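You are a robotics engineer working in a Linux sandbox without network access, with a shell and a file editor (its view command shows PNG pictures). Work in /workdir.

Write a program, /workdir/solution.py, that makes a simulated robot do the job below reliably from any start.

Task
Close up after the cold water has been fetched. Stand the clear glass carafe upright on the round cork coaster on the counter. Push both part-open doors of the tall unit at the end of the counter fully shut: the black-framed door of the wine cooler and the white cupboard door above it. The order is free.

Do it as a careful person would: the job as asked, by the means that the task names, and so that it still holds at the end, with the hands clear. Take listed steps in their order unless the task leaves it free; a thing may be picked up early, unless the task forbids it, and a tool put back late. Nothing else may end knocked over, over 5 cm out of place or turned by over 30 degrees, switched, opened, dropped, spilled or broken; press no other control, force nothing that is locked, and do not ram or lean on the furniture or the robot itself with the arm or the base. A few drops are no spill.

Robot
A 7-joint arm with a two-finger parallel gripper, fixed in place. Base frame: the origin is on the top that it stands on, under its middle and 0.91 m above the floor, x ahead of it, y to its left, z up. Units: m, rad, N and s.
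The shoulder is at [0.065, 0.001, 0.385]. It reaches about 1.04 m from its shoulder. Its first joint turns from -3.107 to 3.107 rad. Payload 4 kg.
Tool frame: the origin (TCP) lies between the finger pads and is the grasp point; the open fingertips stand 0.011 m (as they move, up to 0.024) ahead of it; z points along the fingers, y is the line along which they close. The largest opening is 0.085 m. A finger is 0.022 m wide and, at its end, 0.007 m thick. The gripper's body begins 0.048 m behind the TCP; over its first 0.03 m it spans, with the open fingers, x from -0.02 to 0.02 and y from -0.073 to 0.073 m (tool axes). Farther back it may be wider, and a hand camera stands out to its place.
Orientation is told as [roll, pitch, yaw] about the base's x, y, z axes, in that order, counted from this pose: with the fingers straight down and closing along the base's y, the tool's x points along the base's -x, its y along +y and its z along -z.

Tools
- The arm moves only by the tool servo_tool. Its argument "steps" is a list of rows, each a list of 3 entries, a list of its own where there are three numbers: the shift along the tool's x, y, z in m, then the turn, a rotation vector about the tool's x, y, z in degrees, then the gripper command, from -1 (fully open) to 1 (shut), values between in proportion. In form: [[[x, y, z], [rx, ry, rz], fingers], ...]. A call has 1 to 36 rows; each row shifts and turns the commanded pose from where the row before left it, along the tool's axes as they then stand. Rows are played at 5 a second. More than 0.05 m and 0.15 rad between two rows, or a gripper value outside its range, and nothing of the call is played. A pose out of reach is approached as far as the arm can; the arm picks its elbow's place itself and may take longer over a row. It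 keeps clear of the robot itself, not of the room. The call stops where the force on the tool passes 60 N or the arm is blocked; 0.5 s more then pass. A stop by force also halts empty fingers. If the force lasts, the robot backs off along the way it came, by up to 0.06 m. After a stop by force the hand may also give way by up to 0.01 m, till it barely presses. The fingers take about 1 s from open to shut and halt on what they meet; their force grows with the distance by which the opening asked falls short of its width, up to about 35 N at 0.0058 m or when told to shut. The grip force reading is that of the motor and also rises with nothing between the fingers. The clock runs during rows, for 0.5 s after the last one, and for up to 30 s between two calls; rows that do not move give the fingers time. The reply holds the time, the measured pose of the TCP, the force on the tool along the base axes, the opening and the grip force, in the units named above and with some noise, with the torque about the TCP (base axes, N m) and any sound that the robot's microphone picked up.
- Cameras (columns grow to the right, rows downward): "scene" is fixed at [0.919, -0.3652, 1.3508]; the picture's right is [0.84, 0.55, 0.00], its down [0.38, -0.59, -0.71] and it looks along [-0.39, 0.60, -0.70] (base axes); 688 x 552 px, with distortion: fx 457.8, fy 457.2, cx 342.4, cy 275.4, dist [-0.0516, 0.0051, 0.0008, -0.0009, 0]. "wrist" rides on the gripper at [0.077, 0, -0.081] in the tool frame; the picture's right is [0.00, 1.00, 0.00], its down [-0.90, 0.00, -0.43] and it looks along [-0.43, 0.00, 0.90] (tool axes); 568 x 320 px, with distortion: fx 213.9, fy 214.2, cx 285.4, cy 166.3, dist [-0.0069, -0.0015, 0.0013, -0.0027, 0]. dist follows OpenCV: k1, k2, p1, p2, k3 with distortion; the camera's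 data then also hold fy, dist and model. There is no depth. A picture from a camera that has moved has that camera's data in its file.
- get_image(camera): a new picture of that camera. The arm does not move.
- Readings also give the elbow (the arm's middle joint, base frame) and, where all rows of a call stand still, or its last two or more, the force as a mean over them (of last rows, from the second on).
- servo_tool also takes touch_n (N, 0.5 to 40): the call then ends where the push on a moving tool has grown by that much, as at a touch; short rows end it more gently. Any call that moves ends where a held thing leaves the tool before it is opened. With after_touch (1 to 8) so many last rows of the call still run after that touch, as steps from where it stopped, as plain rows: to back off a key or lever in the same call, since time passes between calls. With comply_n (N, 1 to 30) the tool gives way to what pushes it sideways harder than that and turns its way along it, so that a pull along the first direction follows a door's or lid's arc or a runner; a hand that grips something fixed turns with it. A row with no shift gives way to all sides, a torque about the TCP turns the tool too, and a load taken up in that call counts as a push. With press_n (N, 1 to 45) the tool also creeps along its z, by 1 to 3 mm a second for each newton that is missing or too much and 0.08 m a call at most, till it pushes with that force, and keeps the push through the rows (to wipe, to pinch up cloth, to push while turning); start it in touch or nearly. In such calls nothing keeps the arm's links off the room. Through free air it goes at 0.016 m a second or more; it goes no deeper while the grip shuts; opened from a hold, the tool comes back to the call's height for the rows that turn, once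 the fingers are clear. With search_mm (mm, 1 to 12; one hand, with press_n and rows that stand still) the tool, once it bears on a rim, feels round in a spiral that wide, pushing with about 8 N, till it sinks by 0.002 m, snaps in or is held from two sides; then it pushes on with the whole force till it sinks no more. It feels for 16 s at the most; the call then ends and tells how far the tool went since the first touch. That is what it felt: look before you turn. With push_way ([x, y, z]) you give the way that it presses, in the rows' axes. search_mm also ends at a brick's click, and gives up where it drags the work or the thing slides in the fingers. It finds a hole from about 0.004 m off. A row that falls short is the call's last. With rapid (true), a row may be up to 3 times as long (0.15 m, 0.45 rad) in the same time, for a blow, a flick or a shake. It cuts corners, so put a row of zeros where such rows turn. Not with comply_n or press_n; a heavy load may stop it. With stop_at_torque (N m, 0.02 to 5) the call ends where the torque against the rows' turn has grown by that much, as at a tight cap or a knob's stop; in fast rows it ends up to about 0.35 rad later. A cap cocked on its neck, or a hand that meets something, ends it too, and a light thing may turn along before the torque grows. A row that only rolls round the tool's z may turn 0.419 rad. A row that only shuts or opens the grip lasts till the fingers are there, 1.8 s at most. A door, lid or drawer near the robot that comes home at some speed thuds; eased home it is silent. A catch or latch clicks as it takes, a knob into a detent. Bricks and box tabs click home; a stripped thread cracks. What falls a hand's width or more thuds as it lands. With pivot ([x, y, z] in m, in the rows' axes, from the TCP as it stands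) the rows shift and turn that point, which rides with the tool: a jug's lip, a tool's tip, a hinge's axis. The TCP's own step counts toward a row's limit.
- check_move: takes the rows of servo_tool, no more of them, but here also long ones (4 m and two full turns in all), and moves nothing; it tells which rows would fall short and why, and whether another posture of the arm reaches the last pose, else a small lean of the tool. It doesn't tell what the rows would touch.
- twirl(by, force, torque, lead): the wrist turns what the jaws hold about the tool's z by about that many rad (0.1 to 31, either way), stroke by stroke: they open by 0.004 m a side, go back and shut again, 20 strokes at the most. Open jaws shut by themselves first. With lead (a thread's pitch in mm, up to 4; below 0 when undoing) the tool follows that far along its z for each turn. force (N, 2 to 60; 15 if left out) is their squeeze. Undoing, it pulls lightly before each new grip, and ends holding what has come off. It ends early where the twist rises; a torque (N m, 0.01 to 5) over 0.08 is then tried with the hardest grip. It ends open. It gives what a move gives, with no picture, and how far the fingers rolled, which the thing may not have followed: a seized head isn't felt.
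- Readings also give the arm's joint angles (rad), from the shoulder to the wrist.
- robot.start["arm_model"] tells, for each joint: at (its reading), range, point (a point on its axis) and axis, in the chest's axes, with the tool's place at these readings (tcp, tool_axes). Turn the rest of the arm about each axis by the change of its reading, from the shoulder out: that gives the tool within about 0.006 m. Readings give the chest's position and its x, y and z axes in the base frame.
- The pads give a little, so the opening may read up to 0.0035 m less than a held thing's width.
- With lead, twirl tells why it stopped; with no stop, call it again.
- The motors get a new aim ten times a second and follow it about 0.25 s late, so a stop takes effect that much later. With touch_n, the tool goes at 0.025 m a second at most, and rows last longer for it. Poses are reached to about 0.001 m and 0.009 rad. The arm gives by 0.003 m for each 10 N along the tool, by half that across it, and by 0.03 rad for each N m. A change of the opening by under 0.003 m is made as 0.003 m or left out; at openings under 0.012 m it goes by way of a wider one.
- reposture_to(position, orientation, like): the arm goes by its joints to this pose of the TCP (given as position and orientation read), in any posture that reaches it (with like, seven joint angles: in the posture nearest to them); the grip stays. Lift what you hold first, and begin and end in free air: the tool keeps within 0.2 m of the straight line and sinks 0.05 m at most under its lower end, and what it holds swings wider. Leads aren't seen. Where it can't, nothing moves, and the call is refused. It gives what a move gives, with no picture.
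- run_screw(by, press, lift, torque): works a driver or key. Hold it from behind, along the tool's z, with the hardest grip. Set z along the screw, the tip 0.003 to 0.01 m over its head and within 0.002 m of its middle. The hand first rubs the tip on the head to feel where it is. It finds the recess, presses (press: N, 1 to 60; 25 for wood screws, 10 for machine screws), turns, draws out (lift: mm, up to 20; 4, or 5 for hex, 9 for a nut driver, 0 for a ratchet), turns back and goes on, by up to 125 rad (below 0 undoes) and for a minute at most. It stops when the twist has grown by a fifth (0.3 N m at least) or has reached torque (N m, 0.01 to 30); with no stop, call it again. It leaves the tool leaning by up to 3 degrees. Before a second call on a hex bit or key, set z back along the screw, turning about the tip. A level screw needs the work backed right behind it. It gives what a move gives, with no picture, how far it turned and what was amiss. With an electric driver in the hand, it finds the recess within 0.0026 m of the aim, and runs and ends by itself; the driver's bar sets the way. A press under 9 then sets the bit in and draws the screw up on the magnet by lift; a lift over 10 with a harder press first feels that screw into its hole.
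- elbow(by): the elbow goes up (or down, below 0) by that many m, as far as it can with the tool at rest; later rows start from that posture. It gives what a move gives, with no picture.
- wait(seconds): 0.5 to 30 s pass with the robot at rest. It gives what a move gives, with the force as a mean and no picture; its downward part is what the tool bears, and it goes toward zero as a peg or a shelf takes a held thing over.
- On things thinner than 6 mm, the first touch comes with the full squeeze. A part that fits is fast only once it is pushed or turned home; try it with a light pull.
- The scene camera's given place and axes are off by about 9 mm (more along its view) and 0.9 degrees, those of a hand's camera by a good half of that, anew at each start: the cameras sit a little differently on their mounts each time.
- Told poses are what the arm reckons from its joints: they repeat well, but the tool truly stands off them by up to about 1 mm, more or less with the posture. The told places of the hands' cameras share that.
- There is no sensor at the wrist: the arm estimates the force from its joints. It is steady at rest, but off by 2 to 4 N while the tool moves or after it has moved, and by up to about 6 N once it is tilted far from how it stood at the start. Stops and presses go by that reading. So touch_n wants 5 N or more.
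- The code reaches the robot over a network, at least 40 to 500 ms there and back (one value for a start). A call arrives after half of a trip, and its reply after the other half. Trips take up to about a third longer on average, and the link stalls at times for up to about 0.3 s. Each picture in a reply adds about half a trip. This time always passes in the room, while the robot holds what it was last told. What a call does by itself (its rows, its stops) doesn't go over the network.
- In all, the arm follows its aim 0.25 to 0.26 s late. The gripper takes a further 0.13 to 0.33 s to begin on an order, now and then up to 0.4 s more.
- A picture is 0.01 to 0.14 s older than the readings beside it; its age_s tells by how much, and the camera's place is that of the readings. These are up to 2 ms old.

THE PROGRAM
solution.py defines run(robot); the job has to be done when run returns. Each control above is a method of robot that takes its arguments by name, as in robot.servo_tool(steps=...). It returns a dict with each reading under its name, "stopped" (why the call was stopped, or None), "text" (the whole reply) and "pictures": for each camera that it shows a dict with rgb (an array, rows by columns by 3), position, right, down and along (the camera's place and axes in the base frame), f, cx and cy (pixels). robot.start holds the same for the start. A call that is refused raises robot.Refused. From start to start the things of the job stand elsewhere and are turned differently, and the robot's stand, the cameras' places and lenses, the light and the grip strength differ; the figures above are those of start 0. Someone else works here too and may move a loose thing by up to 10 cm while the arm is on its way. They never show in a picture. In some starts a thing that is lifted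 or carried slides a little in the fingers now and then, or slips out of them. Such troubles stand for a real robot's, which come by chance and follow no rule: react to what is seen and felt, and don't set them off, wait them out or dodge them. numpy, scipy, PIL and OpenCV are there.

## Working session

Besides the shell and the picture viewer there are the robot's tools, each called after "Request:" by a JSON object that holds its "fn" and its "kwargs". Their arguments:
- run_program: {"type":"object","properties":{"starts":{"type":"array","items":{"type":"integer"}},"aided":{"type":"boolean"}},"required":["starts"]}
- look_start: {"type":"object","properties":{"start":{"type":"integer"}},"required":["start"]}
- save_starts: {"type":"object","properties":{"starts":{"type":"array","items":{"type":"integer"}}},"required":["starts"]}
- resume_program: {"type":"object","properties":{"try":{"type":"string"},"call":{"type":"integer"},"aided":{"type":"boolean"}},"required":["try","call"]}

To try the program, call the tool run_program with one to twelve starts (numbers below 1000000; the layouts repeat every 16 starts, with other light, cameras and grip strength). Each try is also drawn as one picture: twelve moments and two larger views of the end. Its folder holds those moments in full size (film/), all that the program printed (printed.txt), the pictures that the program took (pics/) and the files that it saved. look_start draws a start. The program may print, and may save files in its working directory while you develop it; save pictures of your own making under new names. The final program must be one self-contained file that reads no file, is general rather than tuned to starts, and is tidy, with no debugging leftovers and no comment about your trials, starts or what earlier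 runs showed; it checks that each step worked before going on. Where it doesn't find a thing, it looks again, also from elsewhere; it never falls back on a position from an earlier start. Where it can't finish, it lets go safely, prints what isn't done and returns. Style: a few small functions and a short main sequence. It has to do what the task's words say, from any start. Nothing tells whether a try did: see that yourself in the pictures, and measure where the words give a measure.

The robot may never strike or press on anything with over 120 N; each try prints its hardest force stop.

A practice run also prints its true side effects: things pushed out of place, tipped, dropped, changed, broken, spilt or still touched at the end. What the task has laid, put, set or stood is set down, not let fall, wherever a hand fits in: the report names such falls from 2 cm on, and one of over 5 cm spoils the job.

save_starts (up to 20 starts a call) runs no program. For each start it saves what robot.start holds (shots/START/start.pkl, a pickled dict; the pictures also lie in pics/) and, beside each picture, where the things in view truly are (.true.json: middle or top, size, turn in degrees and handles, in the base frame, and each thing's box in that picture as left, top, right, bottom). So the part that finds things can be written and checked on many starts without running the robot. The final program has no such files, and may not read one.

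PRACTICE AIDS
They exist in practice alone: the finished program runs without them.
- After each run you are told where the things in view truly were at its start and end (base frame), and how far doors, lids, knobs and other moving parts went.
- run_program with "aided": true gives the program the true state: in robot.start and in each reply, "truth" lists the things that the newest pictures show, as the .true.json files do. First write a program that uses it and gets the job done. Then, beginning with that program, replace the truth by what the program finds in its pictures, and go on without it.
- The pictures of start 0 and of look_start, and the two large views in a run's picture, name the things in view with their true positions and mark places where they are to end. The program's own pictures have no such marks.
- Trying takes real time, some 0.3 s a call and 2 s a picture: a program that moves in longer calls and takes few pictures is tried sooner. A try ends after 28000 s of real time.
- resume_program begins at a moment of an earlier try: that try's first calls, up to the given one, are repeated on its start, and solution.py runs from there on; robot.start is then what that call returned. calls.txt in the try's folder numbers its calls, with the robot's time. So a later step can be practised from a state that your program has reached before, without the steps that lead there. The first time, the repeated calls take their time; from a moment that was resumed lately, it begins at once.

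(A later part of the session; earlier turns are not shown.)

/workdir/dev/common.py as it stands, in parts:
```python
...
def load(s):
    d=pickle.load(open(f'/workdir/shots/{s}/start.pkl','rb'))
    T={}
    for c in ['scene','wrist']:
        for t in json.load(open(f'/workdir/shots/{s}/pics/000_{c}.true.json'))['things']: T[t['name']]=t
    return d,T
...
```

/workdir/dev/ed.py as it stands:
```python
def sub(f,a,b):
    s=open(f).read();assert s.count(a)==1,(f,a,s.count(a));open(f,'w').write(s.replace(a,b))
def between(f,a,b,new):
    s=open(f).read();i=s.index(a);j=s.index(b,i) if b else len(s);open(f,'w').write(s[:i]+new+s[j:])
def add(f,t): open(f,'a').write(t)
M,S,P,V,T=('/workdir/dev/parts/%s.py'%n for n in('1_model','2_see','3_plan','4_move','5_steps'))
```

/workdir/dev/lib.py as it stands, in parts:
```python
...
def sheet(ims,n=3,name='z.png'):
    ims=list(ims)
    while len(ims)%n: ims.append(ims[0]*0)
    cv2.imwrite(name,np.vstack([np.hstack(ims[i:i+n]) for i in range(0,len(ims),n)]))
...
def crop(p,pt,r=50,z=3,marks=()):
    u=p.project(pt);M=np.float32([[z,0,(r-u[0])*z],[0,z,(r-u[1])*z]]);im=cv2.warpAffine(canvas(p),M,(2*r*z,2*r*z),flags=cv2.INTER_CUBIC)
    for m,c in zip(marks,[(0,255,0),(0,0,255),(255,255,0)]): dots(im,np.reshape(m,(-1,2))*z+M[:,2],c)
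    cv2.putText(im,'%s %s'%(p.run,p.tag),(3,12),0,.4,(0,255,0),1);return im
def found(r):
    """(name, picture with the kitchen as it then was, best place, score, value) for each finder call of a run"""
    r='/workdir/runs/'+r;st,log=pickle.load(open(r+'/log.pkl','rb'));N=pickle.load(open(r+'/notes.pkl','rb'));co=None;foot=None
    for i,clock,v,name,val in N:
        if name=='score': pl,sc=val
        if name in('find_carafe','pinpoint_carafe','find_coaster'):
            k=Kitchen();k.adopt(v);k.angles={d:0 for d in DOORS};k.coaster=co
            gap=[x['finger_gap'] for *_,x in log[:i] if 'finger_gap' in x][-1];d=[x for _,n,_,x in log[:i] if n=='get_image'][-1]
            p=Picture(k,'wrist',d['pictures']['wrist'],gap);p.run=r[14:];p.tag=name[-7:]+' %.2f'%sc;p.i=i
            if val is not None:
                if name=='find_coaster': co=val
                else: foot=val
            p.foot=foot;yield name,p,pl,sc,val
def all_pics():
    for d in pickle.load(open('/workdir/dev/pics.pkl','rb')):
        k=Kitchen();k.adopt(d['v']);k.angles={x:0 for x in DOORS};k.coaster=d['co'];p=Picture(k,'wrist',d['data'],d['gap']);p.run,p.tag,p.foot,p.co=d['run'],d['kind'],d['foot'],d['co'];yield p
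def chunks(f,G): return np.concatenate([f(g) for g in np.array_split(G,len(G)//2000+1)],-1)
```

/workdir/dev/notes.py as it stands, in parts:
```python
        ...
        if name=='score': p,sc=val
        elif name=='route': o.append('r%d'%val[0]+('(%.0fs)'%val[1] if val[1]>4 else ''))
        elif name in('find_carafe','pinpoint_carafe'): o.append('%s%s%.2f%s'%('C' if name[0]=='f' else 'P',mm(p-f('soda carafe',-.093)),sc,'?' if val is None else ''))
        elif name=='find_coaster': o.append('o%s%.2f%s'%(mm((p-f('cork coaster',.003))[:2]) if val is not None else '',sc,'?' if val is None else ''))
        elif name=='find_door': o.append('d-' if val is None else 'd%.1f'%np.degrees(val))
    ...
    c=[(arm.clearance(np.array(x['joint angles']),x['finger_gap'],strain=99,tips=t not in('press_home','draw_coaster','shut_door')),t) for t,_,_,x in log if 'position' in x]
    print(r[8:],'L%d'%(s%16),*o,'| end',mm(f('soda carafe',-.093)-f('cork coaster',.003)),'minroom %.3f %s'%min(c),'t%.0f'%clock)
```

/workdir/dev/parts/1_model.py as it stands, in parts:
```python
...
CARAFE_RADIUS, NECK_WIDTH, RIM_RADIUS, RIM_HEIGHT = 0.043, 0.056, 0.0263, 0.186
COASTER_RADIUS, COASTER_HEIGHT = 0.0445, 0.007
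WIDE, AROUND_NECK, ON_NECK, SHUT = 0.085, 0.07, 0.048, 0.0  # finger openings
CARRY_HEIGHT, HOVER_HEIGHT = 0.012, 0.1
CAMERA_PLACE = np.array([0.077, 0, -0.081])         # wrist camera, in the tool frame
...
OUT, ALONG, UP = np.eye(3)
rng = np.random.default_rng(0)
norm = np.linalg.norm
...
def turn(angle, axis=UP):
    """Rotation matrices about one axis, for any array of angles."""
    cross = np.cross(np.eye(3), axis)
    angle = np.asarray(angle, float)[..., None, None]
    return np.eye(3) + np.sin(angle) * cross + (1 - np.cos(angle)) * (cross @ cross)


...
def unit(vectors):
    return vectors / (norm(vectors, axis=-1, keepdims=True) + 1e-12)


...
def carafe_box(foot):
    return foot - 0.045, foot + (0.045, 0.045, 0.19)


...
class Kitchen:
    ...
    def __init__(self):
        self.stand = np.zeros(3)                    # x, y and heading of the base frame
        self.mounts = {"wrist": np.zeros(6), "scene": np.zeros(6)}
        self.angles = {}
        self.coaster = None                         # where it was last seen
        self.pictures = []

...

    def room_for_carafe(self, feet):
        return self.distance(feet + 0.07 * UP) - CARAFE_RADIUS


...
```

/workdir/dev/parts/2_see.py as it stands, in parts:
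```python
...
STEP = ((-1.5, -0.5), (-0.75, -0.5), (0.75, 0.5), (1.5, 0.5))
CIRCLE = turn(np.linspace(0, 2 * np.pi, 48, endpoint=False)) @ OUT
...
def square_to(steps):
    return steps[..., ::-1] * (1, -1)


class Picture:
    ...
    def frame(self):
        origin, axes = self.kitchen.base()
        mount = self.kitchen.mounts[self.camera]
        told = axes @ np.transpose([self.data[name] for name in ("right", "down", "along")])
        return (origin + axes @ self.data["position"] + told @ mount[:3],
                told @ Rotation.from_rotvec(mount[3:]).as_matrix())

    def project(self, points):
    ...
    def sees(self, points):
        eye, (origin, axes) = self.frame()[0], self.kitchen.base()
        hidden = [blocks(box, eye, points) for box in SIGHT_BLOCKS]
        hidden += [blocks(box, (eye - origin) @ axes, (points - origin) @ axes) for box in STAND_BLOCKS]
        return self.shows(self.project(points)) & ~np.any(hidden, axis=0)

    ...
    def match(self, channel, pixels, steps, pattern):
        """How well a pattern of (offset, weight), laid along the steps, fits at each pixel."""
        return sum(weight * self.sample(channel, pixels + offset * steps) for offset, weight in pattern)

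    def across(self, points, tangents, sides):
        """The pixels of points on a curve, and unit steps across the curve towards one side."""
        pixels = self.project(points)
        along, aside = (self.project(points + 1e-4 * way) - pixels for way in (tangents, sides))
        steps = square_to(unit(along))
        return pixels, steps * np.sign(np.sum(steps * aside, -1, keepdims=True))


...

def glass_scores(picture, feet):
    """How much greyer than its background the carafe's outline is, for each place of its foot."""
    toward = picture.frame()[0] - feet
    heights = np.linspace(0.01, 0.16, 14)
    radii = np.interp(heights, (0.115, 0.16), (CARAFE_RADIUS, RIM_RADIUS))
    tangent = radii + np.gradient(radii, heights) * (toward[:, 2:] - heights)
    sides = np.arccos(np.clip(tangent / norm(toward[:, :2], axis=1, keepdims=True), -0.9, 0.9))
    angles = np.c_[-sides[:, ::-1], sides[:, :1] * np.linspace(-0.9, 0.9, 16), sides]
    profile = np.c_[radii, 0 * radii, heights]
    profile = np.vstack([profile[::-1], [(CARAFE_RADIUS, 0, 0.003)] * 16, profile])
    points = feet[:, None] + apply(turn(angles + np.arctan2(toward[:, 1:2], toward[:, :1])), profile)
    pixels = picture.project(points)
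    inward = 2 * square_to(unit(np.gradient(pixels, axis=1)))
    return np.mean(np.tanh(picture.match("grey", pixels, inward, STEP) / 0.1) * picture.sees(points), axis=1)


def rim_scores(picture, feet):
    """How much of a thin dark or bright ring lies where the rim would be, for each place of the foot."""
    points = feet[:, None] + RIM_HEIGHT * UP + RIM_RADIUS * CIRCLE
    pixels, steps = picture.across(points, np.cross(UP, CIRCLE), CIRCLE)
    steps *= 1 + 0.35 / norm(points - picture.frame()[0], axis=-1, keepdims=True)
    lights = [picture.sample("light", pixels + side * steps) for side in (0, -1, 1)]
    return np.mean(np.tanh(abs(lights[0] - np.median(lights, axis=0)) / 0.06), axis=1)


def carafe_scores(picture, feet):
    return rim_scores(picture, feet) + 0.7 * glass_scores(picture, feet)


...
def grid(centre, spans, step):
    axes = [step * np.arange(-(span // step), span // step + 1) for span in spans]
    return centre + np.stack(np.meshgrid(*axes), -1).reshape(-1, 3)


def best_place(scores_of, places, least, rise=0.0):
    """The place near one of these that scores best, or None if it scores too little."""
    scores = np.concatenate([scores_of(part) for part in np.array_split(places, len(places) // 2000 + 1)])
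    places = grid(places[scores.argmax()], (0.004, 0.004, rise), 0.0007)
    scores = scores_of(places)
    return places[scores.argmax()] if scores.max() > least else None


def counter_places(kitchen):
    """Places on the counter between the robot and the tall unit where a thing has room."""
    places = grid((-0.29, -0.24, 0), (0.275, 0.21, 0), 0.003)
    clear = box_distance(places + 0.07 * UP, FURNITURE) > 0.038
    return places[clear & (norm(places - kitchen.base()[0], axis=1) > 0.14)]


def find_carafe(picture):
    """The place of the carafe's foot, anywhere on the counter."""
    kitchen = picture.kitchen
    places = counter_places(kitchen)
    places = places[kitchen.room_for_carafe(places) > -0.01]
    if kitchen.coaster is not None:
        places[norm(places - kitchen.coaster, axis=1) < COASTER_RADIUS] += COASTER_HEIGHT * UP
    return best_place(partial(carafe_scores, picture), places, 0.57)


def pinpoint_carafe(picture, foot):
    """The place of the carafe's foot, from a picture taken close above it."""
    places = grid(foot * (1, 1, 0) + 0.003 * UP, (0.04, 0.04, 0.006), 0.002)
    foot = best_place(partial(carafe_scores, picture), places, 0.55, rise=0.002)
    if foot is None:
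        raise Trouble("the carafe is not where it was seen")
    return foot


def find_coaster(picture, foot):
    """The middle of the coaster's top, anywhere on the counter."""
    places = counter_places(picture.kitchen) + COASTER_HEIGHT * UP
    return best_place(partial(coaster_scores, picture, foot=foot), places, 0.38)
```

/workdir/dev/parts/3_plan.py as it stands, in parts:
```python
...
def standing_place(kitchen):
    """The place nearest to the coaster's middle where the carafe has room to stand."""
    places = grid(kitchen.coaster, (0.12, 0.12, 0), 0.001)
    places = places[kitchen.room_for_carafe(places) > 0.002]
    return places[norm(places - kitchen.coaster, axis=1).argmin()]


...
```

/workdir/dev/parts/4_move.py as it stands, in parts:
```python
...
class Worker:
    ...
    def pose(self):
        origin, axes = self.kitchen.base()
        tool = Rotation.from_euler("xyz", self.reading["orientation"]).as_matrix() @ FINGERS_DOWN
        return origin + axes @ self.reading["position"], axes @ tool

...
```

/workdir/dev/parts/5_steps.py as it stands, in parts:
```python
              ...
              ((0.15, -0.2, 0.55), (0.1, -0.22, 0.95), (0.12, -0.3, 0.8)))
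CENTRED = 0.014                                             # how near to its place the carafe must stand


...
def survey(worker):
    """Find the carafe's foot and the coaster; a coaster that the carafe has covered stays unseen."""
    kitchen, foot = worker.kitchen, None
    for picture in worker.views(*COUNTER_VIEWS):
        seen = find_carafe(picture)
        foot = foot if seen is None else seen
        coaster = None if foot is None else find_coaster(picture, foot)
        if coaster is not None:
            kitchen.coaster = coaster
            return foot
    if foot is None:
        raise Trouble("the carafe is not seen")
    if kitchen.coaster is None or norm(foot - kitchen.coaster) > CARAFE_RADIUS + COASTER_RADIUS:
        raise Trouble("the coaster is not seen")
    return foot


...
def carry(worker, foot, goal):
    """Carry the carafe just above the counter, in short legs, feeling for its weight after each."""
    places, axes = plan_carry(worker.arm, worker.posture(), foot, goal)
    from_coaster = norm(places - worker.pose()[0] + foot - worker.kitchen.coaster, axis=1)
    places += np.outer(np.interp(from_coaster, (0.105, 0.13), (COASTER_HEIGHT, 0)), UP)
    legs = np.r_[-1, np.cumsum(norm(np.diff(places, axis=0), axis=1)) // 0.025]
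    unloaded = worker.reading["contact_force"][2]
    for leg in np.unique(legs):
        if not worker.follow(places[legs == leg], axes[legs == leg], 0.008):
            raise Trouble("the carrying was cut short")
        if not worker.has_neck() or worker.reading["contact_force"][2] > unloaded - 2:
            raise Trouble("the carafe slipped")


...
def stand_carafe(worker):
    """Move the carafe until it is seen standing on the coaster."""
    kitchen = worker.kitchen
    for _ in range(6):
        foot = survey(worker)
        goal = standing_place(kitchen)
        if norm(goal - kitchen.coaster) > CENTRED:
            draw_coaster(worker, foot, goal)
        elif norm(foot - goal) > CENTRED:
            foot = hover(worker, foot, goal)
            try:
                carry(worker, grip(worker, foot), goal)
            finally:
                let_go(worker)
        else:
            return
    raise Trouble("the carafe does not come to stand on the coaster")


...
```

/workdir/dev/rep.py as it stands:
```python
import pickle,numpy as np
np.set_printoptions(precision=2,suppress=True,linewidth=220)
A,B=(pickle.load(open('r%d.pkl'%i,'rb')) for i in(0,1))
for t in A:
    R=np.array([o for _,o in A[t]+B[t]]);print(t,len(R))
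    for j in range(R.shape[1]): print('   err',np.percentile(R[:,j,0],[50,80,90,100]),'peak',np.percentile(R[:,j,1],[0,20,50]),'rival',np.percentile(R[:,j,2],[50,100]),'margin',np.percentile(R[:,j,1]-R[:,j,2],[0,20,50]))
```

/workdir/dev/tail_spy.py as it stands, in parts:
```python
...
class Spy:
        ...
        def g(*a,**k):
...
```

```bash
cd /workdir/dev; cat > t_co2.py <<'E'
from lib import *
from itertools import islice
def behind(eye,points,foot):
    out=False
    for h,r in((0.01,.046),(.06,.046),(.115,.046),(.18,.032)):
        s=(h+foot[2]-points[...,2:])/(eye[2]-points[...,2:]);out=out|(norm((points+(eye-points)*s-foot)[...,:2],axis=-1)<r)
    return out
def co(picture, centres, feet):
    points = centres[:, None] + COASTER_RADIUS * CIRCLE
    pixels, steps = picture.across(points, np.cross(UP, CIRCLE), -CIRCLE)
    band = np.array([points - 0.012 * CIRCLE, points + 0.012 * CIRCLE])
    seen = np.all(picture.sees(band) & ~np.any([behind(picture.frame()[0], band,f) for f in feet],0), axis=0)
    seen &= points @ OUT < -0.006
    def slopes(channel, width, noise):
        inward, sideways = (picture.match(channel, pixels, width * way, STEP) for way in (steps, square_to(steps)))
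        return np.array([inward, abs(sideways)]) / np.sqrt(inward ** 2 + sideways ** 2 + noise ** 2)
    pale, light = slopes("pale", 2, 0.015), abs(slopes("light", 1, 0.008));p2=slopes('pale',2,.04);g=slopes('grey',2,.04)
    m=lambda f:np.sum(f*seen,1)/(seen.sum(1)+20)
    a=pale[0] - pale[1];b=(light[0] - light[1]) / 2
    return np.array([m(a+b),m(p2[0]-p2[1]+b),m(g[0]-g[1]+b),m(np.tanh(picture.match('pale',pixels,3*steps,STEP)/.03)+b),m(np.tanh(picture.match('grey',pixels,3*steps,STEP)/.04)+b),m((a+g[0]-g[1])/2+b)])
R={}
for p in islice(all_pics(),int(sys.argv[1]),None,2):
    if p.tag=='close': continue
    G=counter_places(p.kitchen)+.007*UP;d=norm(G-p.co,axis=1);SS=chunks(lambda g:co(p,g,[p.foot]),G)
    vis=SS[0][d<.008].max()>.2
    R.setdefault(p.tag if vis else 'hidden',[]).append((p.run,[(d[S.argmax()]*1000,S[d<.008].max(),S[d>.03].max()) for S in SS]))
    if vis and p.tag=='view':
        f=p.co+.05*unit((p.co-p.frame()[0])*(1,1,0));S2=co(p,G[d<.03],[p.foot,f])
        R.setdefault('part',[]).append((p.run,[(d[d<.03][T.argmax()]*1000,T.max(),S[d>.03].max()) for S,T in zip(SS,S2)]))
for t in('view','end','hidden','part'): R.setdefault(t,[])
if not R['end']: R['end']=[('',[(0,0,0)]*6)]
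pickle.dump(R,open('r%s.pkl'%sys.argv[1],'wb'))
E
export OMP_NUM_THREADS=1; (python t_co2.py 0 >o1 2>&1 & python t_co2.py 1 >o2 2>&1; wait); tail -n 3 o1 o2; python rep.py
```

```text
==> o1 <==

==> o2 <==
view 73
   err [  2.14   2.98   3.49 173.6 ] peak [0.4  0.55 0.63] rival [0.23 0.54] margin [-0.    0.27  0.41]
   err [  2.18   3.05   3.52 173.6 ] peak [0.33 0.48 0.57] rival [0.19 0.53] margin [-0.07  0.23  0.38]
   err [  2.13   3.15   3.57 173.6 ] peak [0.3  0.51 0.61] rival [0.22 0.54] margin [-0.13  0.23  0.4 ]
   err [2.1  3.05 3.48 5.39] peak [0.49 0.69 0.77] rival [0.41 0.59] margin [0.01 0.27 0.37]
   err [  2.14   3.18   3.58 163.16] peak [0.4  0.67 0.77] rival [0.42 0.59] margin [-0.18  0.25  0.35]
   err [  2.18   3.1    3.57 173.6 ] peak [0.37 0.53 0.62] rival [0.22 0.54] margin [-0.07  0.25  0.41]
part 73
   err [2.21 3.23 3.56 5.76] peak [0.24 0.45 0.57] rival [0.23 0.54] margin [-0.03  0.18  0.34]
   err [2.21 3.17 3.45 4.88] peak [0.23 0.41 0.52] rival [0.19 0.53] margin [-0.08  0.16  0.33]
   err [2.18 2.98 3.39 5.76] peak [0.26 0.44 0.56] rival [0.22 0.54] margin [-0.11  0.18  0.34]
   err [2.26 3.26 3.75 7.42] peak [0.44 0.6  0.67] rival [0.41 0.59] margin [-0.03  0.17  0.27]
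   err [2.29 3.29 3.79 7.42] peak [0.42 0.59 0.66] rival [0.42 0.59] margin [-0.16  0.15  0.26]
   err [2.21 3.23 3.56 5.76] peak [0.25 0.45 0.57] rival [0.22 0.54] margin [-0.07  0.18  0.34]
hidden 40
   err [149.95 223.47 294.04 521.36] peak [0. 0. 0.] rival [0.21 0.4 ] margin [-0.4  -0.27 -0.21]
   err [103.15 208.61 254.45 520.3 ] peak [0. 0. 0.] rival [0.17 0.34] margin [-0.34 -0.22 -0.16]
   err [141.09 208.61 233.52 520.3 ] peak [0. 0. 0.] rival [0.18 0.39] margin [-0.39 -0.23 -0.16]
   err [128.31 187.13 220.49 294.15] peak [0. 0. 0.] rival [0.38 0.56] margin [-0.55 -0.46 -0.36]
   err [130.72 163.07 198.28 229.54] peak [0. 0. 0.] rival [0.4  0.61] margin [-0.55 -0.47 -0.37]
   err [134.31 208.61 254.42 520.3 ] peak [0. 0. 0.] rival [0.19 0.4 ] margin [-0.4  -0.25 -0.17]
end 2
   err [ 99.69 154.38 172.61 190.84] peak [0.24 0.27 0.3 ] rival [0.26 0.35] margin [-0.11 -0.05  0.04]
   err [ 98.96 154.09 172.47 190.84] peak [0.21 0.23 0.27] rival [0.23 0.3 ] margin [-0.1  -0.04  0.04]
   err [100.41 154.67 172.76 190.84] peak [0.22 0.25 0.29] rival [0.24 0.33] margin [-0.11 -0.04  0.05]
   err [102.59 156.52 174.49 192.46] peak [0.3  0.32 0.35] rival [0.42 0.45] margin [-0.15 -0.12 -0.06]
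   err [102.59 156.52 174.49 192.46] peak [0.29 0.31 0.35] rival [0.4  0.41] margin [-0.12 -0.09 -0.05]
   err [ 99.69 154.38 172.61 190.84] peak [0.23 0.26 0.3 ] rival [0.25 0.34] margin [-0.11 -0.05  0.05]
```

```bash
cd /workdir/dev; rm -f z.png; cat > x.py <<'E'
exec(open('t_co2.py').read().split('R={}')[0])
A,B=(pickle.load(open('r%d.pkl'%i,'rb')) for i in(0,1));want={r for t in('view','hidden') for r,o in A[t]+B[t] if o[0][2]>.31 or (t=='view' and o[0][1]<.48)}
ims=[]
for p in all_pics():
    if p.tag=='close' or p.run not in want: continue
    G=counter_places(p.kitchen)+.007*UP;d=norm(G-p.co,axis=1);S=chunks(lambda g:co(p,g,[p.foot]),G)[0]
    for b,ok in(((S*(d>.03)).argmax(),lambda s:s>.31),((S*(d<.008)).argmax(),lambda s:.35<s<.48)):
        if ok(S[b]): p.tag='%.2f %s'%(S[b],'true' if d[b]<.01 else '');ims.append(crop(p,G[b],r=45,z=3,marks=[p.project(G[b]+COASTER_RADIUS*CIRCLE[::3])]))
sheet(ims[:24],6)
E
OMP_NUM_THREADS=1 python x.py
```

```text
(no output)
```

View /workdir/dev/z.png

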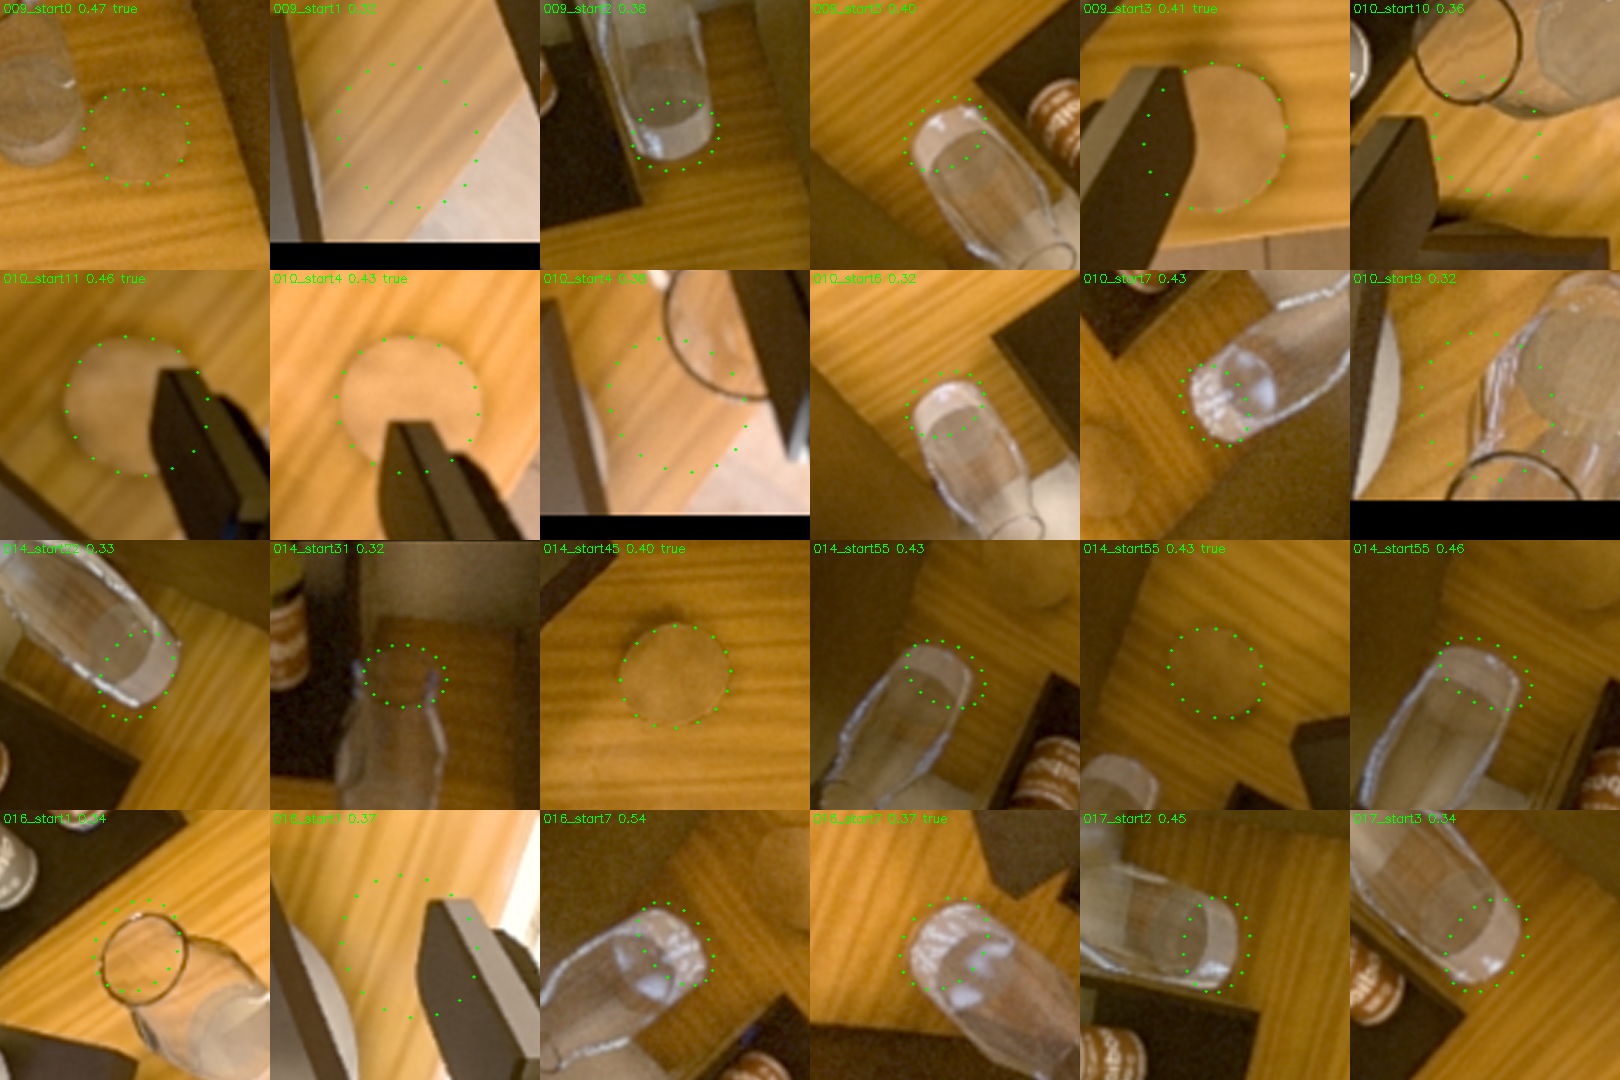

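```bash
cd /workdir/dev; python - <<'E'
from ed import *
between(S,'def glass_scores','def rim_scores','''def silhouettes(eye, feet):
    """The carafe's outline for each place of its foot, and which points of it are not on the rim.

    The carafe is a pile of discs; each is cast from the eye onto the plane at half its height.
    """
    heights, middle = np.r_[np.linspace(0.003, 0.115, 8), 0.138, 0.16, RIM_HEIGHT], RIM_HEIGHT / 2
    radii = np.interp(heights, (0.115, 0.16), (CARAFE_RADIUS, NECK_WIDTH / 2))
    toward = eye - feet
    aside, above = norm(toward[:, :2], axis=1, keepdims=True), toward[:, 2:]
    scales = (above - middle) / (above - heights)
    rays = unit(CIRCLE * (1 + 2 * aside / above * OUT)[:, None])
    along, across = ((aside * (1 - scales))[:, None] * rays[..., i, None] for i in (0, 1))
    chords = (scales * radii)[:, None] ** 2 - across ** 2
    reach = (along + np.sqrt(abs(chords))) * (chords > 0)
    outline = reach.max(-1, keepdims=True) * rays @ turn(-np.arctan2(toward[:, 1], toward[:, 0]))
    return feet[:, None] + middle * UP + outline, reach[..., -1] < reach.max(-1)


def glass_scores(picture, feet):
    """How much greyer than its background the carafe's outline is, for each place of its foot."""
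    points, glass = silhouettes(picture.frame()[0], feet)
    pixels = picture.project(points)
    inward = 3 * square_to(unit(np.roll(pixels, -1, 1) - np.roll(pixels, 1, 1)))
    contrast = np.tanh(picture.match("grey", pixels, inward, STEP) / 0.1)
    return np.sum(contrast * glass * picture.sees(points), axis=1) / np.maximum(glass.sum(1), 30)


''')
sub(S,'+ 0.7 * glass_scores','+ 0.6 * glass_scores')
sub(S,'''    places = grid(places[scores.argmax()], (0.004, 0.004, rise), 0.0007)
''','''    places = np.vstack([grid(place, (0.0022, 0.0022, rise), 0.0007) for place in places[np.argsort(-scores)[:30]]])
''')
sub(S,'places, 0.57)','places, 0.53)')
sub(S,'places, 0.55, rise=0.002)','places, 0.55, rise=0.001)')
sub(S,'''    """The middle of the coaster's top, anywhere on the counter."""
    places = counter_places(picture.kitchen) + COASTER_HEIGHT * UP
    return best_place(partial(coaster_scores, picture, foot=foot), places, 0.38)
''','''    """The middle of the coaster's top; one that should be under the carafe has to show more clearly."""
    kitchen = picture.kitchen
    places = counter_places(kitchen) + COASTER_HEIGHT * UP
    least = 0.45 if kitchen.from_coaster(foot) < CENTRED else 0.36
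    return best_place(partial(coaster_scores, picture, foot=foot), places, least)
''')
sub(S,'''    if kitchen.coaster is not None:
        places[norm(places - kitchen.coaster, axis=1) < COASTER_RADIUS] += COASTER_HEIGHT * UP
''','''    places[kitchen.from_coaster(places) < COASTER_RADIUS] += COASTER_HEIGHT * UP
''')
sub(M,'''        self.coaster = None                         # where it was last seen
''','''        self.coaster = np.full(3, np.inf)           # the middle of its top, once it has been seen
''')
sub(M,'''    def room_for_carafe''','''    def from_coaster(self, places):
        return norm((places - self.coaster)[..., :2], axis=-1)

    def room_for_carafe''')
sub(M,'return foot - 0.045, foot + (0.045, 0.045, 0.19)','return foot - 0.048, foot + (0.048, 0.048, 0.2)')
sub(T,'CENTRED = 0.014                                             # how near to its place the carafe must stand\n','')
sub(M,'CARRY_HEIGHT, HOVER','CENTRED = 0.015                                     # how near to its place the carafe must stand\nCARRY_HEIGHT, HOVER')
sub(T,'kitchen.coaster is None or norm(foot - kitchen.coaster) > CARAFE','kitchen.from_coaster(foot) > CARAFE')
sub(T,'norm(goal - kitchen.coaster) > CENTRED','kitchen.from_coaster(goal) > CENTRED')
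sub(T,'norm(places - worker.pose()[0] + foot - worker.kitchen.coaster, axis=1)','worker.kitchen.from_coaster(places - worker.pose()[0] + foot)')
sub(P,'norm(places - kitchen.coaster, axis=1).argmin()','kitchen.from_coaster(places).argmin()')
sub('lib.py',"'rb'));co=None;foot=None","'rb'));co=np.full(3,np.inf);foot=None")
E
cat > t_fin.py <<'E'
import lib
from lib import *
from itertools import islice
bp=best_place
def best(f,places,least,**k):
    places=keep(places);p=bp(f,places,-9,**k);return p,f(p[None])[0]
lib.best_place=best;R={}
for p in islice(all_pics(),int(sys.argv[1]),None,2):
    o=[]
    if p.tag=='close':
        keep=lambda G:G;q,s=pinpoint_carafe(p,p.foot+rng.uniform(-.005,.005,3))
        keep=lambda G:G[norm(G-p.foot,axis=1)>.03];r=pinpoint_carafe(p,p.foot+.08*rng.choice(CIRCLE))[1];o.append((1000*norm((q-p.foot)[:2]),s,r))
    else:
        for f,t in((find_carafe,p.foot),(partial(find_coaster,foot=p.foot),p.co)):
            keep=lambda G:G[norm(G-t,axis=1)<.03];q,s=f(p);keep=lambda G:G[norm(G-t,axis=1)>.03];o.append((1000*norm((q-t)[:2]),s,f(p)[1]))
    R.setdefault(p.tag,[]).append((p.run,o))
pickle.dump(R,open('r%s.pkl'%sys.argv[1],'wb'))
E
export OMP_NUM_THREADS=1; (python t_fin.py 0 >o1 2>&1 & python t_fin.py 1 >o2 2>&1; wait); tail -n 3 o1 o2; python rep.py
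```

```text
==> o1 <==

==> o2 <==
view 76
   err [1.46 3.48 4.54 7.83] peak [0.51 0.72 0.83] rival [0.39 0.58] margin [0.08 0.3  0.43]
   err [ 1.73  2.95  3.84 32.19] peak [0.   0.54 0.66] rival [0.22 0.34] margin [-0.24  0.31  0.43]
close 68
   err [1.2  1.9  2.44 4.94] peak [0.73 0.86 1.  ] rival [0.28 0.44] margin [0.43 0.55 0.7 ]
end 39
   err [0.7  1.15 1.6  8.13] peak [0.55 0.81 1.02] rival [0.37 0.55] margin [0.22 0.47 0.65]
   err [27.32 31.36 31.93 32.46] peak [0.   0.   0.08] rival [0.25 0.37] margin [-0.33 -0.28 -0.17]
```

```bash
cd /workdir/dev; sed -i 's/places, 0.53)/places, 0.5)/' parts/2_see.py; cat parts/*.py tail_spy.py > ../solution.py; python - <<'E'
from ed import *
# without truth, show places in the room rather than errors
sub('notes.py',"mm(p-f('soda carafe',-.093))","mm(p-f('soda carafe',-.093) if 'truth' in st else p[:2])")
sub('notes.py',"mm((p-f('cork coaster',.003))[:2])","mm((p-f('cork coaster',.003)*('truth' in st))[:2])")
sub('notes.py',"'| end',mm(f('soda carafe',-.093)-f('cork coaster',.003)),","'|',")
sub('notes.py',"elif name=='route': o","elif name=='route' and (val[0]>200 or val[1]>8): o")
E
```

```text
(no output)
```

Request:
{"fn": "run_program", "kwargs": {"starts": [105,106,107,109,110,111,112,113]}}

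```text
start 105: the program ran to its end; ended at 280 s after 100 calls; force stops 0; side effects: none; picture: runs/018_start105/film.png
truly, at the start (base frame, m): soda carafe middle [0.197, 0.183, 0.093], turned 149.0 degrees; cork coaster middle [0.238, 0.076, 0.004], turned 40.0 degrees; high cupboard door middle [0.731, 0.382, 1.025], turned to 25.0 degrees (shut 0.0, open 100.0); wine cooler door middle [0.775, 0.358, -0.079], turned to 35.0 degrees (shut 0.0, open 105.0)
truly, at the end (base frame, m): soda carafe middle [0.239, 0.076, 0.1], turned 146.0 degrees; cork coaster middle [0.238, 0.076, 0.004], turned 40.0 degrees; high cupboard door middle [0.625, 0.454, 1.025], turned to -0.0 degrees (shut 0.0, open 100.0); wine cooler door middle [0.623, 0.446, -0.079], turned to -0.0 degrees (shut 0.0, open 105.0); wine glass middle [-0.014, 0.361, 0.392], turned 45.0 degrees; wine glass middle [-0.074, 0.301, 0.392], turned 45.0 degrees; wine glass middle [-0.134, 0.24, 0.392], turned 45.0 degrees; wine glass middle [-0.081, 0.428, 0.392], turned 45.0 degrees; wine glass middle [-0.141, 0.368, 0.392], turned 45.0 degrees; wine glass middle [-0.014, 0.361, 0.682], turned 45.0 degrees; wine glass middle [-0.074, 0.301, 0.682], turned 45.0 degrees; latte glass middle [-0.212, 0.156, 0.512], turned 45.0 degrees
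truly, parts that move: high cupboard door turns from 0 (shut) to 100 (open) degrees: 25 at the start, 0 to 25 on the way, -0 at the end; wine cooler door turns from 0 (shut) to 105 (open) degrees: 35 at the start, -0 to 35 on the way, -0 at the end
! carry the carafe slipped
clock 280.1 cpu 66

start 106: the program ran to its end; ended at 246 s after 88 calls; force stops 0; side effects: none; picture: runs/018_start106/film.png
truly, at the start (base frame, m): soda carafe middle [0.243, -0.11, 0.093], turned -39.0 degrees; cork coaster middle [0.117, -0.228, 0.004], turned 178.0 degrees; high cupboard door middle [0.382, -0.731, 1.025], turned to 25.0 degrees (shut 0.0, open 100.0); wine cooler door middle [0.358, -0.775, -0.079], turned to 35.0 degrees (shut 0.0, open 105.0); red wine bottle middle [0.446, -0.345, 0.412], turned -41.0 degrees; wine glass middle [0.361, 0.014, 0.392], turned -45.0 degrees; wine glass middle [0.301, 0.074, 0.392], turned -45.0 degrees; white wine bottle middle [0.516, -0.414, 0.412], turned -35.0 degrees; wine glass middle [0.361, 0.014, 0.682], turned -45.0 degrees; white wine bottle middle [0.58, -0.346, 0.412], turned -39.0 degrees; wine glass middle [0.428, 0.081, 0.392], turned -45.0 degrees; wine glass middle [0.301, 0.074, 0.682], turned -45.0 degrees; wine glass middle [0.24, 0.134, 0.392], turned -45.0 degrees; wine glass middle [0.368, 0.141, 0.392], turned -45.0 degrees; white wine bottle middle [0.65, -0.28, 0.412], turned -43.0 degrees; wine glass middle [0.424, -0.342, 0.826], turned -55.0 degrees
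truly, at the end (base frame, m): soda carafe middle [0.118, -0.229, 0.1], turned -65.0 degrees; cork coaster middle [0.117, -0.228, 0.004], turned 178.0 degrees; high cupboard door middle [0.454, -0.625, 1.025], turned to -0.0 degrees (shut 0.0, open 100.0); wine cooler door middle [0.446, -0.623, -0.079], turned to -0.0 degrees (shut 0.0, open 105.0); wine glass middle [0.361, 0.014, 0.392], turned -45.0 degrees; wine glass middle [0.301, 0.074, 0.392], turned -45.0 degrees; wine glass middle [0.24, 0.134, 0.392], turned -45.0 degrees; wine glass middle [0.428, 0.081, 0.392], turned -45.0 degrees; wine glass middle [0.368, 0.141, 0.392], turned -45.0 degrees; caddy lid middle [0.332, 0.049, 0.109], turned -45.0 degrees; wine glass middle [0.361, 0.014, 0.682], turned -45.0 degrees; wine glass middle [0.308, 0.202, 0.392], turned -45.0 degrees; caddy lid middle [0.24, 0.113, 0.109], turned -45.0 degrees; wine glass middle [0.301, 0.074, 0.682], turned -45.0 degrees; latte glass middle [0.156, 0.212, 0.512], turned -45.0 degrees; rooibos caddy middle [0.332, 0.049, 0.063], turned -45.0 degrees
truly, parts that move: high cupboard door turns from 0 (shut) to 100 (open) degrees: 25 at the start, -0 to 25 on the way, -0 at the end; wine cooler door turns from 0 (shut) to 105 (open) degrees: 35 at the start, -0 to 35 on the way, -0 at the end
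clock 246.1 cpu 53

start 107: the program ran to its end; ended at 239 s after 86 calls; force stops 0; side effects: none; picture: runs/018_start107/film.png
truly, at the start (base frame, m): soda carafe middle [-0.118, 0.282, 0.093], turned 55.0 degrees; cork coaster middle [0.077, 0.283, 0.004], turned -101.0 degrees; high cupboard door middle [0.247, 0.787, 1.025], turned to 25.0 degrees (shut 0.0, open 100.0); wine cooler door middle [0.295, 0.801, -0.079], turned to 35.0 degrees (shut 0.0, open 105.0)
truly, at the end (base frame, m): soda carafe middle [0.078, 0.283, 0.1], turned 60.0 degrees; cork coaster middle [0.077, 0.283, 0.004], turned -101.0 degrees; high cupboard door middle [0.121, 0.763, 1.025], turned to -0.0 degrees (shut 0.0, open 100.0); wine cooler door middle [0.126, 0.756, -0.079], turned to -0.0 degrees (shut 0.0, open 105.0); wine glass middle [-0.265, 0.245, 0.392], turned 90.0 degrees; wine glass middle [-0.265, 0.16, 0.392], turned 90.0 degrees; wine glass middle [-0.265, 0.075, 0.392], turned 90.0 degrees; caddy lid middle [-0.256, 0.2, 0.109], turned 90.0 degrees; wine glass middle [-0.36, 0.245, 0.392], turned 90.0 degrees; caddy lid middle [-0.236, 0.09, 0.109], turned 90.0 degrees; wine glass middle [-0.36, 0.16, 0.392], turned 90.0 degrees; rooibos caddy middle [-0.256, 0.2, 0.063], turned 90.0 degrees
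truly, parts that move: high cupboard door turns from 0 (shut) to 100 (open) degrees: 25 at the start, -0 to 25 on the way, -0 at the end; wine cooler door turns from 0 (shut) to 105 (open) degrees: 35 at the start, -0 to 35 on the way, -0 at the end
clock 239.0 cpu 58

start 109: the program ran to its end; ended at 565 s after 178 calls; force stops 0; side effects: none; picture: runs/018_start109/film.png
truly, at the start (base frame, m): soda carafe middle [0.151, 0.387, 0.093], turned -164.0 degrees; cork coaster middle [0.191, 0.185, 0.004], turned -12.0 degrees; high cupboard door middle [0.731, 0.382, 1.025], turned to 25.0 degrees (shut 0.0, open 100.0); wine cooler door middle [0.775, 0.358, -0.079], turned to 35.0 degrees (shut 0.0, open 105.0)
truly, at the end (base frame, m): soda carafe middle [0.151, 0.387, 0.093], turned -164.0 degrees; cork coaster middle [0.191, 0.185, 0.004], turned -12.0 degrees; high cupboard door middle [0.625, 0.454, 1.025], turned to -0.0 degrees (shut 0.0, open 100.0); wine cooler door middle [0.623, 0.446, -0.079], turned to -0.0 degrees (shut 0.0, open 105.0); wine glass middle [-0.014, 0.361, 0.392], turned 45.0 degrees; wine glass middle [-0.074, 0.301, 0.392], turned 45.0 degrees; wine glass middle [-0.081, 0.428, 0.392], turned 45.0 degrees; caddy lid middle [-0.123, 0.406, 0.109], turned 45.0 degrees; wine glass middle [-0.141, 0.368, 0.392], turned 45.0 degrees; wine glass middle [-0.134, 0.24, 0.392], turned 45.0 degrees; rooibos caddy middle [-0.123, 0.406, 0.063], turned 45.0 degrees; caddy lid middle [-0.187, 0.314, 0.109], turned 45.0 degrees; wine glass middle [-0.202, 0.308, 0.392], turned 45.0 degrees; rosehip caddy middle [-0.187, 0.314, 0.063], turned 45.0 degrees
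truly, parts that move: high cupboard door turns from 0 (shut) to 100 (open) degrees: 25 at the start, 0 to 25 on the way, -0 at the end; wine cooler door turns from 0 (shut) to 105 (open) degrees: 35 at the start, -0 to 35 on the way, -0 at the end
! pinpoint_carafe the carafe is not where it was seen
! pinpoint_carafe the carafe is not where it was seen
! pinpoint_carafe the carafe is not where it was seen
! pinpoint_carafe the carafe is not where it was seen
! pinpoint_carafe the carafe is not where it was seen
! pinpoint_carafe the carafe is not where it was seen
! pinpoint_carafe the carafe is not where it was seen
! pinpoint_carafe the carafe is not where it was seen
Not done: standing the carafe on the coaster (the carafe is not where it was seen).
clock 565.0 cpu 173

start 110: the program ran to its end; ended at 305 s after 97 calls; force stops 0; side effects: none; picture: runs/018_start110/film.png
truly, at the start (base frame, m): soda carafe middle [0.295, -0.08, 0.093], turned 98.0 degrees; cork coaster middle [0.146, -0.238, 0.004], turned -56.0 degrees; high cupboard door middle [0.382, -0.731, 1.025], turned to 25.0 degrees (shut 0.0, open 100.0); wine cooler door middle [0.358, -0.775, -0.079], turned to 35.0 degrees (shut 0.0, open 105.0); wine glass middle [0.361, 0.014, 0.392], turned -45.0 degrees; wine glass middle [0.301, 0.074, 0.392], turned -45.0 degrees; wine glass middle [0.361, 0.014, 0.682], turned -45.0 degrees; wine glass middle [0.428, 0.081, 0.392], turned -45.0 degrees; wine glass middle [0.301, 0.074, 0.682], turned -45.0 degrees; wine glass middle [0.24, 0.134, 0.392], turned -45.0 degrees; wine glass middle [0.368, 0.141, 0.392], turned -45.0 degrees; wine glass middle [0.428, 0.081, 0.682], turned -45.0 degrees; wine glass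 middle [0.24, 0.134, 0.682], turned -45.0 degrees; wine glass middle [0.368, 0.141, 0.682], turned -45.0 degrees; wine glass middle [0.308, 0.202, 0.392], turned -45.0 degrees; wine glass middle [0.423, -0.468, 0.826], turned -44.0 degrees
truly, at the end (base frame, m): soda carafe middle [0.144, -0.242, 0.1], turned 97.0 degrees; cork coaster middle [0.146, -0.238, 0.004], turned -56.0 degrees; high cupboard door middle [0.454, -0.625, 1.025], turned to -0.0 degrees (shut 0.0, open 100.0); wine cooler door middle [0.446, -0.623, -0.079], turned to -0.0 degrees (shut 0.0, open 105.0); wine glass middle [0.361, 0.014, 0.392], turned -45.0 degrees; wine glass middle [0.301, 0.074, 0.392], turned -45.0 degrees; wine glass middle [0.24, 0.134, 0.392], turned -45.0 degrees; wine glass middle [0.428, 0.081, 0.392], turned -45.0 degrees; wine glass middle [0.368, 0.141, 0.392], turned -45.0 degrees
truly, parts that move: high cupboard door turns from 0 (shut) to 100 (open) degrees: 25 at the start, -0 to 25 on the way, -0 at the end; wine cooler door turns from 0 (shut) to 105 (open) degrees: 35 at the start, -0 to 35 on the way, -0 at the end
clock 304.2 cpu 62

start 111: the program ran to its end; ended at 198 s after 74 calls; force stops 0; side effects: none; picture: runs/018_start111/film.png
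truly, at the start (base frame, m): soda carafe middle [0.131, 0.334, 0.093], turned -160.0 degrees; cork coaster middle [0.263, 0.15, 0.004], turned 46.0 degrees; high cupboard door middle [0.731, 0.382, 1.025], turned to 25.0 degrees (shut 0.0, open 100.0); wine cooler door middle [0.775, 0.358, -0.079], turned to 35.0 degrees (shut 0.0, open 105.0)
truly, at the end (base frame, m): soda carafe middle [0.264, 0.149, 0.1], turned -160.0 degrees; cork coaster middle [0.263, 0.15, 0.004], turned 46.0 degrees; high cupboard door middle [0.625, 0.454, 1.025], turned to -0.0 degrees (shut 0.0, open 100.0); wine cooler door middle [0.623, 0.446, -0.079], turned to -0.0 degrees (shut 0.0, open 105.0); wine glass middle [-0.014, 0.361, 0.392], turned 45.0 degrees; wine glass middle [-0.074, 0.301, 0.392], turned 45.0 degrees; wine glass middle [-0.134, 0.24, 0.392], turned 45.0 degrees; wine glass middle [-0.081, 0.428, 0.392], turned 45.0 degrees; wine glass middle [-0.141, 0.368, 0.392], turned 45.0 degrees; wine glass middle [-0.014, 0.361, 0.682], turned 45.0 degrees; wine glass middle [-0.202, 0.308, 0.392], turned 45.0 degrees
truly, parts that move: high cupboard door turns from 0 (shut) to 100 (open) degrees: 25 at the start, -0 to 25 on the way, -0 at the end; wine cooler door turns from 0 (shut) to 105 (open) degrees: 35 at the start, -0 to 35 on the way, -0 at the end
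clock 198.0 cpu 50

start 112: the program ran to its end; ended at 283 s after 91 calls; force stops 0; side effects: none; picture: runs/018_start112/film.png
truly, at the start (base frame, m): soda carafe middle [0.187, 0.231, 0.093], turned -80.0 degrees; cork coaster middle [0.267, 0.264, 0.004], turned -9.0 degrees; high cupboard door middle [0.731, 0.382, 1.025], turned to 25.0 degrees (shut 0.0, open 100.0); wine cooler door middle [0.775, 0.358, -0.079], turned to 35.0 degrees (shut 0.0, open 105.0)
truly, at the end (base frame, m): soda carafe middle [0.265, 0.261, 0.1], turned -107.0 degrees; cork coaster middle [0.267, 0.264, 0.004], turned -9.0 degrees; high cupboard door middle [0.625, 0.454, 1.025], turned to 0.0 degrees (shut 0.0, open 100.0); wine cooler door middle [0.623, 0.446, -0.079], turned to -0.0 degrees (shut 0.0, open 105.0); wine glass middle [-0.014, 0.361, 0.392], turned 45.0 degrees; wine glass middle [-0.074, 0.301, 0.392], turned 45.0 degrees; wine glass middle [-0.134, 0.24, 0.392], turned 45.0 degrees; wine glass middle [-0.081, 0.428, 0.392], turned 45.0 degrees; wine glass middle [-0.141, 0.368, 0.392], turned 45.0 degrees; caddy lid middle [-0.034, 0.391, 0.109], turned 45.0 degrees; caddy lid middle [-0.097, 0.299, 0.109], turned 45.0 degrees
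truly, parts that move: high cupboard door turns from 0 (shut) to 100 (open) degrees: 25 at the start, -0 to 25 on the way, 0 at the end; wine cooler door turns from 0 (shut) to 105 (open) degrees: 35 at the start, -0 to 35 on the way, -0 at the end
clock 282.3 cpu 62

start 113: the program ran to its end; ended at 298 s after 105 calls; force stops 0; side effects: none; picture: runs/018_start113/film.png
truly, at the start (base frame, m): soda carafe middle [0.333, -0.11, 0.093], turned 17.0 degrees; cork coaster middle [0.163, -0.191, 0.004], turned -18.0 degrees; high cupboard door middle [0.382, -0.731, 1.025], turned to 25.0 degrees (shut 0.0, open 100.0); wine cooler door middle [0.358, -0.775, -0.079], turned to 35.0 degrees (shut 0.0, open 105.0); red wine bottle middle [0.446, -0.345, 0.412], turned -41.0 degrees; wine glass middle [0.361, 0.014, 0.392], turned -45.0 degrees; wine glass middle [0.301, 0.074, 0.392], turned -45.0 degrees; white wine bottle middle [0.516, -0.414, 0.412], turned -35.0 degrees; wine glass middle [0.361, 0.014, 0.682], turned -45.0 degrees; white wine bottle middle [0.58, -0.346, 0.412], turned -39.0 degrees; wine glass middle [0.428, 0.081, 0.392], turned -45.0 degrees; wine glass middle [0.301, 0.074, 0.682], turned -45.0 degrees; wine glass middle [0.24, 0.134, 0.392], turned -45.0 degrees; wine glass middle [0.368, 0.141, 0.392], turned -45.0 degrees; wine glass middle [0.424, -0.342, 0.826], turned -55.0 degrees; wine glass middle [0.428, 0.081, 0.682], turned -45.0 degrees
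truly, at the end (base frame, m): soda carafe middle [0.158, -0.193, 0.1], turned 16.0 degrees; cork coaster middle [0.163, -0.191, 0.004], turned -18.0 degrees; high cupboard door middle [0.454, -0.625, 1.025], turned to -0.0 degrees (shut 0.0, open 100.0); wine cooler door middle [0.446, -0.623, -0.079], turned to -0.0 degrees (shut 0.0, open 105.0); wine glass middle [0.361, 0.014, 0.392], turned -45.0 degrees; wine glass middle [0.301, 0.074, 0.392], turned -45.0 degrees; wine glass middle [0.24, 0.134, 0.392], turned -45.0 degrees; wine glass middle [0.428, 0.081, 0.392], turned -45.0 degrees; wine glass middle [0.368, 0.141, 0.392], turned -45.0 degrees; wine glass middle [0.361, 0.014, 0.682], turned -45.0 degrees; caddy lid middle [0.374, 0.05, 0.109], turned -45.0 degrees; wine glass middle [0.308, 0.202, 0.392], turned -45.0 degrees; wine glass middle [0.301, 0.074, 0.682], turned -45.0 degrees; caddy lid middle [0.282, 0.114, 0.109], turned -45.0 degrees; latte glass middle [0.156, 0.212, 0.512], turned -45.0 degrees
truly, parts that move: high cupboard door turns from 0 (shut) to 100 (open) degrees: 25 at the start, -0 to 25 on the way, -0 at the end; wine cooler door turns from 0 (shut) to 105 (open) degrees: 35 at the start, -0 to 35 on the way, -0 at the end
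clock 297.8 cpu 62
```

```bash
cd /workdir/dev; OMP_NUM_THREADS=1 python notes.py 018
```

```text
018_start105 L9 n179 st[-1 0 -1] d24.6 d33.9 d24.6 home0 home-2 C[-142 -188]0.80 o[-36 -235]0.69 P[-140 -188]1.17 P[-139 -188]1.24 <<carry: the carafe slipped>> let_go C[-129 -190]0.83 o[-36 -235]0.62 P[-128 -190]1.19 P[-128 -190]1.13 let_go C[-36 -234]0.72 o0.16? C[-33 -233]1.02 o0.25? C[-36 -234]1.10 o0.29? | minroom 0.010 shut_door t280
018_start106 L10 n209 st[0 -1 1] d24.5 d34.3 d24.5 home0 home0 C[-243 -211]0.86 o[-71 -214]0.67 P[-245 -209]1.14 P[-244 -209]1.17 let_go C[-73 -212]1.20 o0.14? C[-73 -212]1.46 o0.30? C[-72 -212]1.32 o0.18? | minroom 0.011 shut_door t246
018_start107 L11 n173 st[0 0 -2] d26.4 d34.4 d26.4 home1 home2 C[-279 -176]0.72 o[-72 -174]0.81 P[-269 -175]1.26 P[-268 -175]1.08 let_go C[-73 -173]1.03 o0.20? C[-73 -174]1.33 o0.20? C[-74 -173]1.10 o0.19? | minroom 0.010 press_home t239
018_start109 L13 n189 st[3 -1 7] d24.8 d33.6 d24.8 home-1 home-1 C[-319 -78]0.70 o[-143 -192]0.63 <<pinpoint_carafe: the carafe is not where it was seen>> C[-319 -79]0.79 o[-142 -193]0.64 <<pinpoint_carafe: the carafe is not where it was seen>> C[-318 -78]0.74 o[-142 -192]0.59 <<pinpoint_carafe: the carafe is not where it was seen>> C[-318 -79]0.70 o[-145 -191]0.72 r43(10s) P[-314 -77]0.69 <<pinpoint_carafe: the carafe is not where it was seen>> let_go C[-319 -79]0.75 o[-142 -192]0.61 <<pinpoint_carafe: the carafe is not where it was seen>> C[-318 -78]0.75 o[-147 -191]0.69 <<pinpoint_carafe: the carafe is not where it was seen>> C[-319 -78]0.78 o[-144 -192]0.61 P[-315 -76]0.56 <<pinpoint_carafe: the carafe is not where it was seen>> let_go C[-318 -78]0.75 o[-142 -192]0.65 <<pinpoint_carafe: the carafe is not where it was seen>> | minroom 0.011 press_home t565
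018_start110 L14 n143 st[1 1 2] d24.9 d34.1 d24.9 home0 home0 C[-294 -192]0.82 o[-83 -187]0.85 P[-306 -193]0.90 P[-304 -192]0.97 P[-305 -193]0.90 let_go C[-80 -185]1.31 o0.20? C[-82 -185]1.44 o0.43? C[-81 -185]1.40 o0.14? | minroom 0.010 press_home t304
018_start111 L15 n142 st[-1 -1 2] d24.8 d34.0 d24.8 home-1 home-1 C[-294 -126]0.70 o[-67 -166]0.69 P[-293 -127]1.28 P[-293 -127]1.29 let_go C[-69 -166]1.12 o0.29? C[-69 -167]1.25 o0.31? C[-69 -166]1.25 o0.29? | minroom 0.011 shut_door t198
018_start112 L0 n146 st[-2 -2 -1] d24.8 d34.9 d24.8 home0 home0 C[-182 -162]0.98 o[-147 -87]0.69 P[-181 -163]1.30 P[-181 -162]1.10 let_go C[-148 -83]1.20 o0.27? C[-149 -86]0.97 o0.22? C[-148 -84]1.34 o0.32? | minroom 0.009 press_home t282
018_start113 L1 n209 st[0 -2 -5] d24.5 d35.4 d24.5 home3 home2 C[-318 -146]0.72 o[-128 -211]0.58 P[-308 -143]0.74 P[-309 -145]0.89 let_go C[-126 -209]1.24 o0.17? C[-124 -210]1.05 o0.32? C[-125 -209]1.09 o0.29? | minroom 0.008 press_home t298
```

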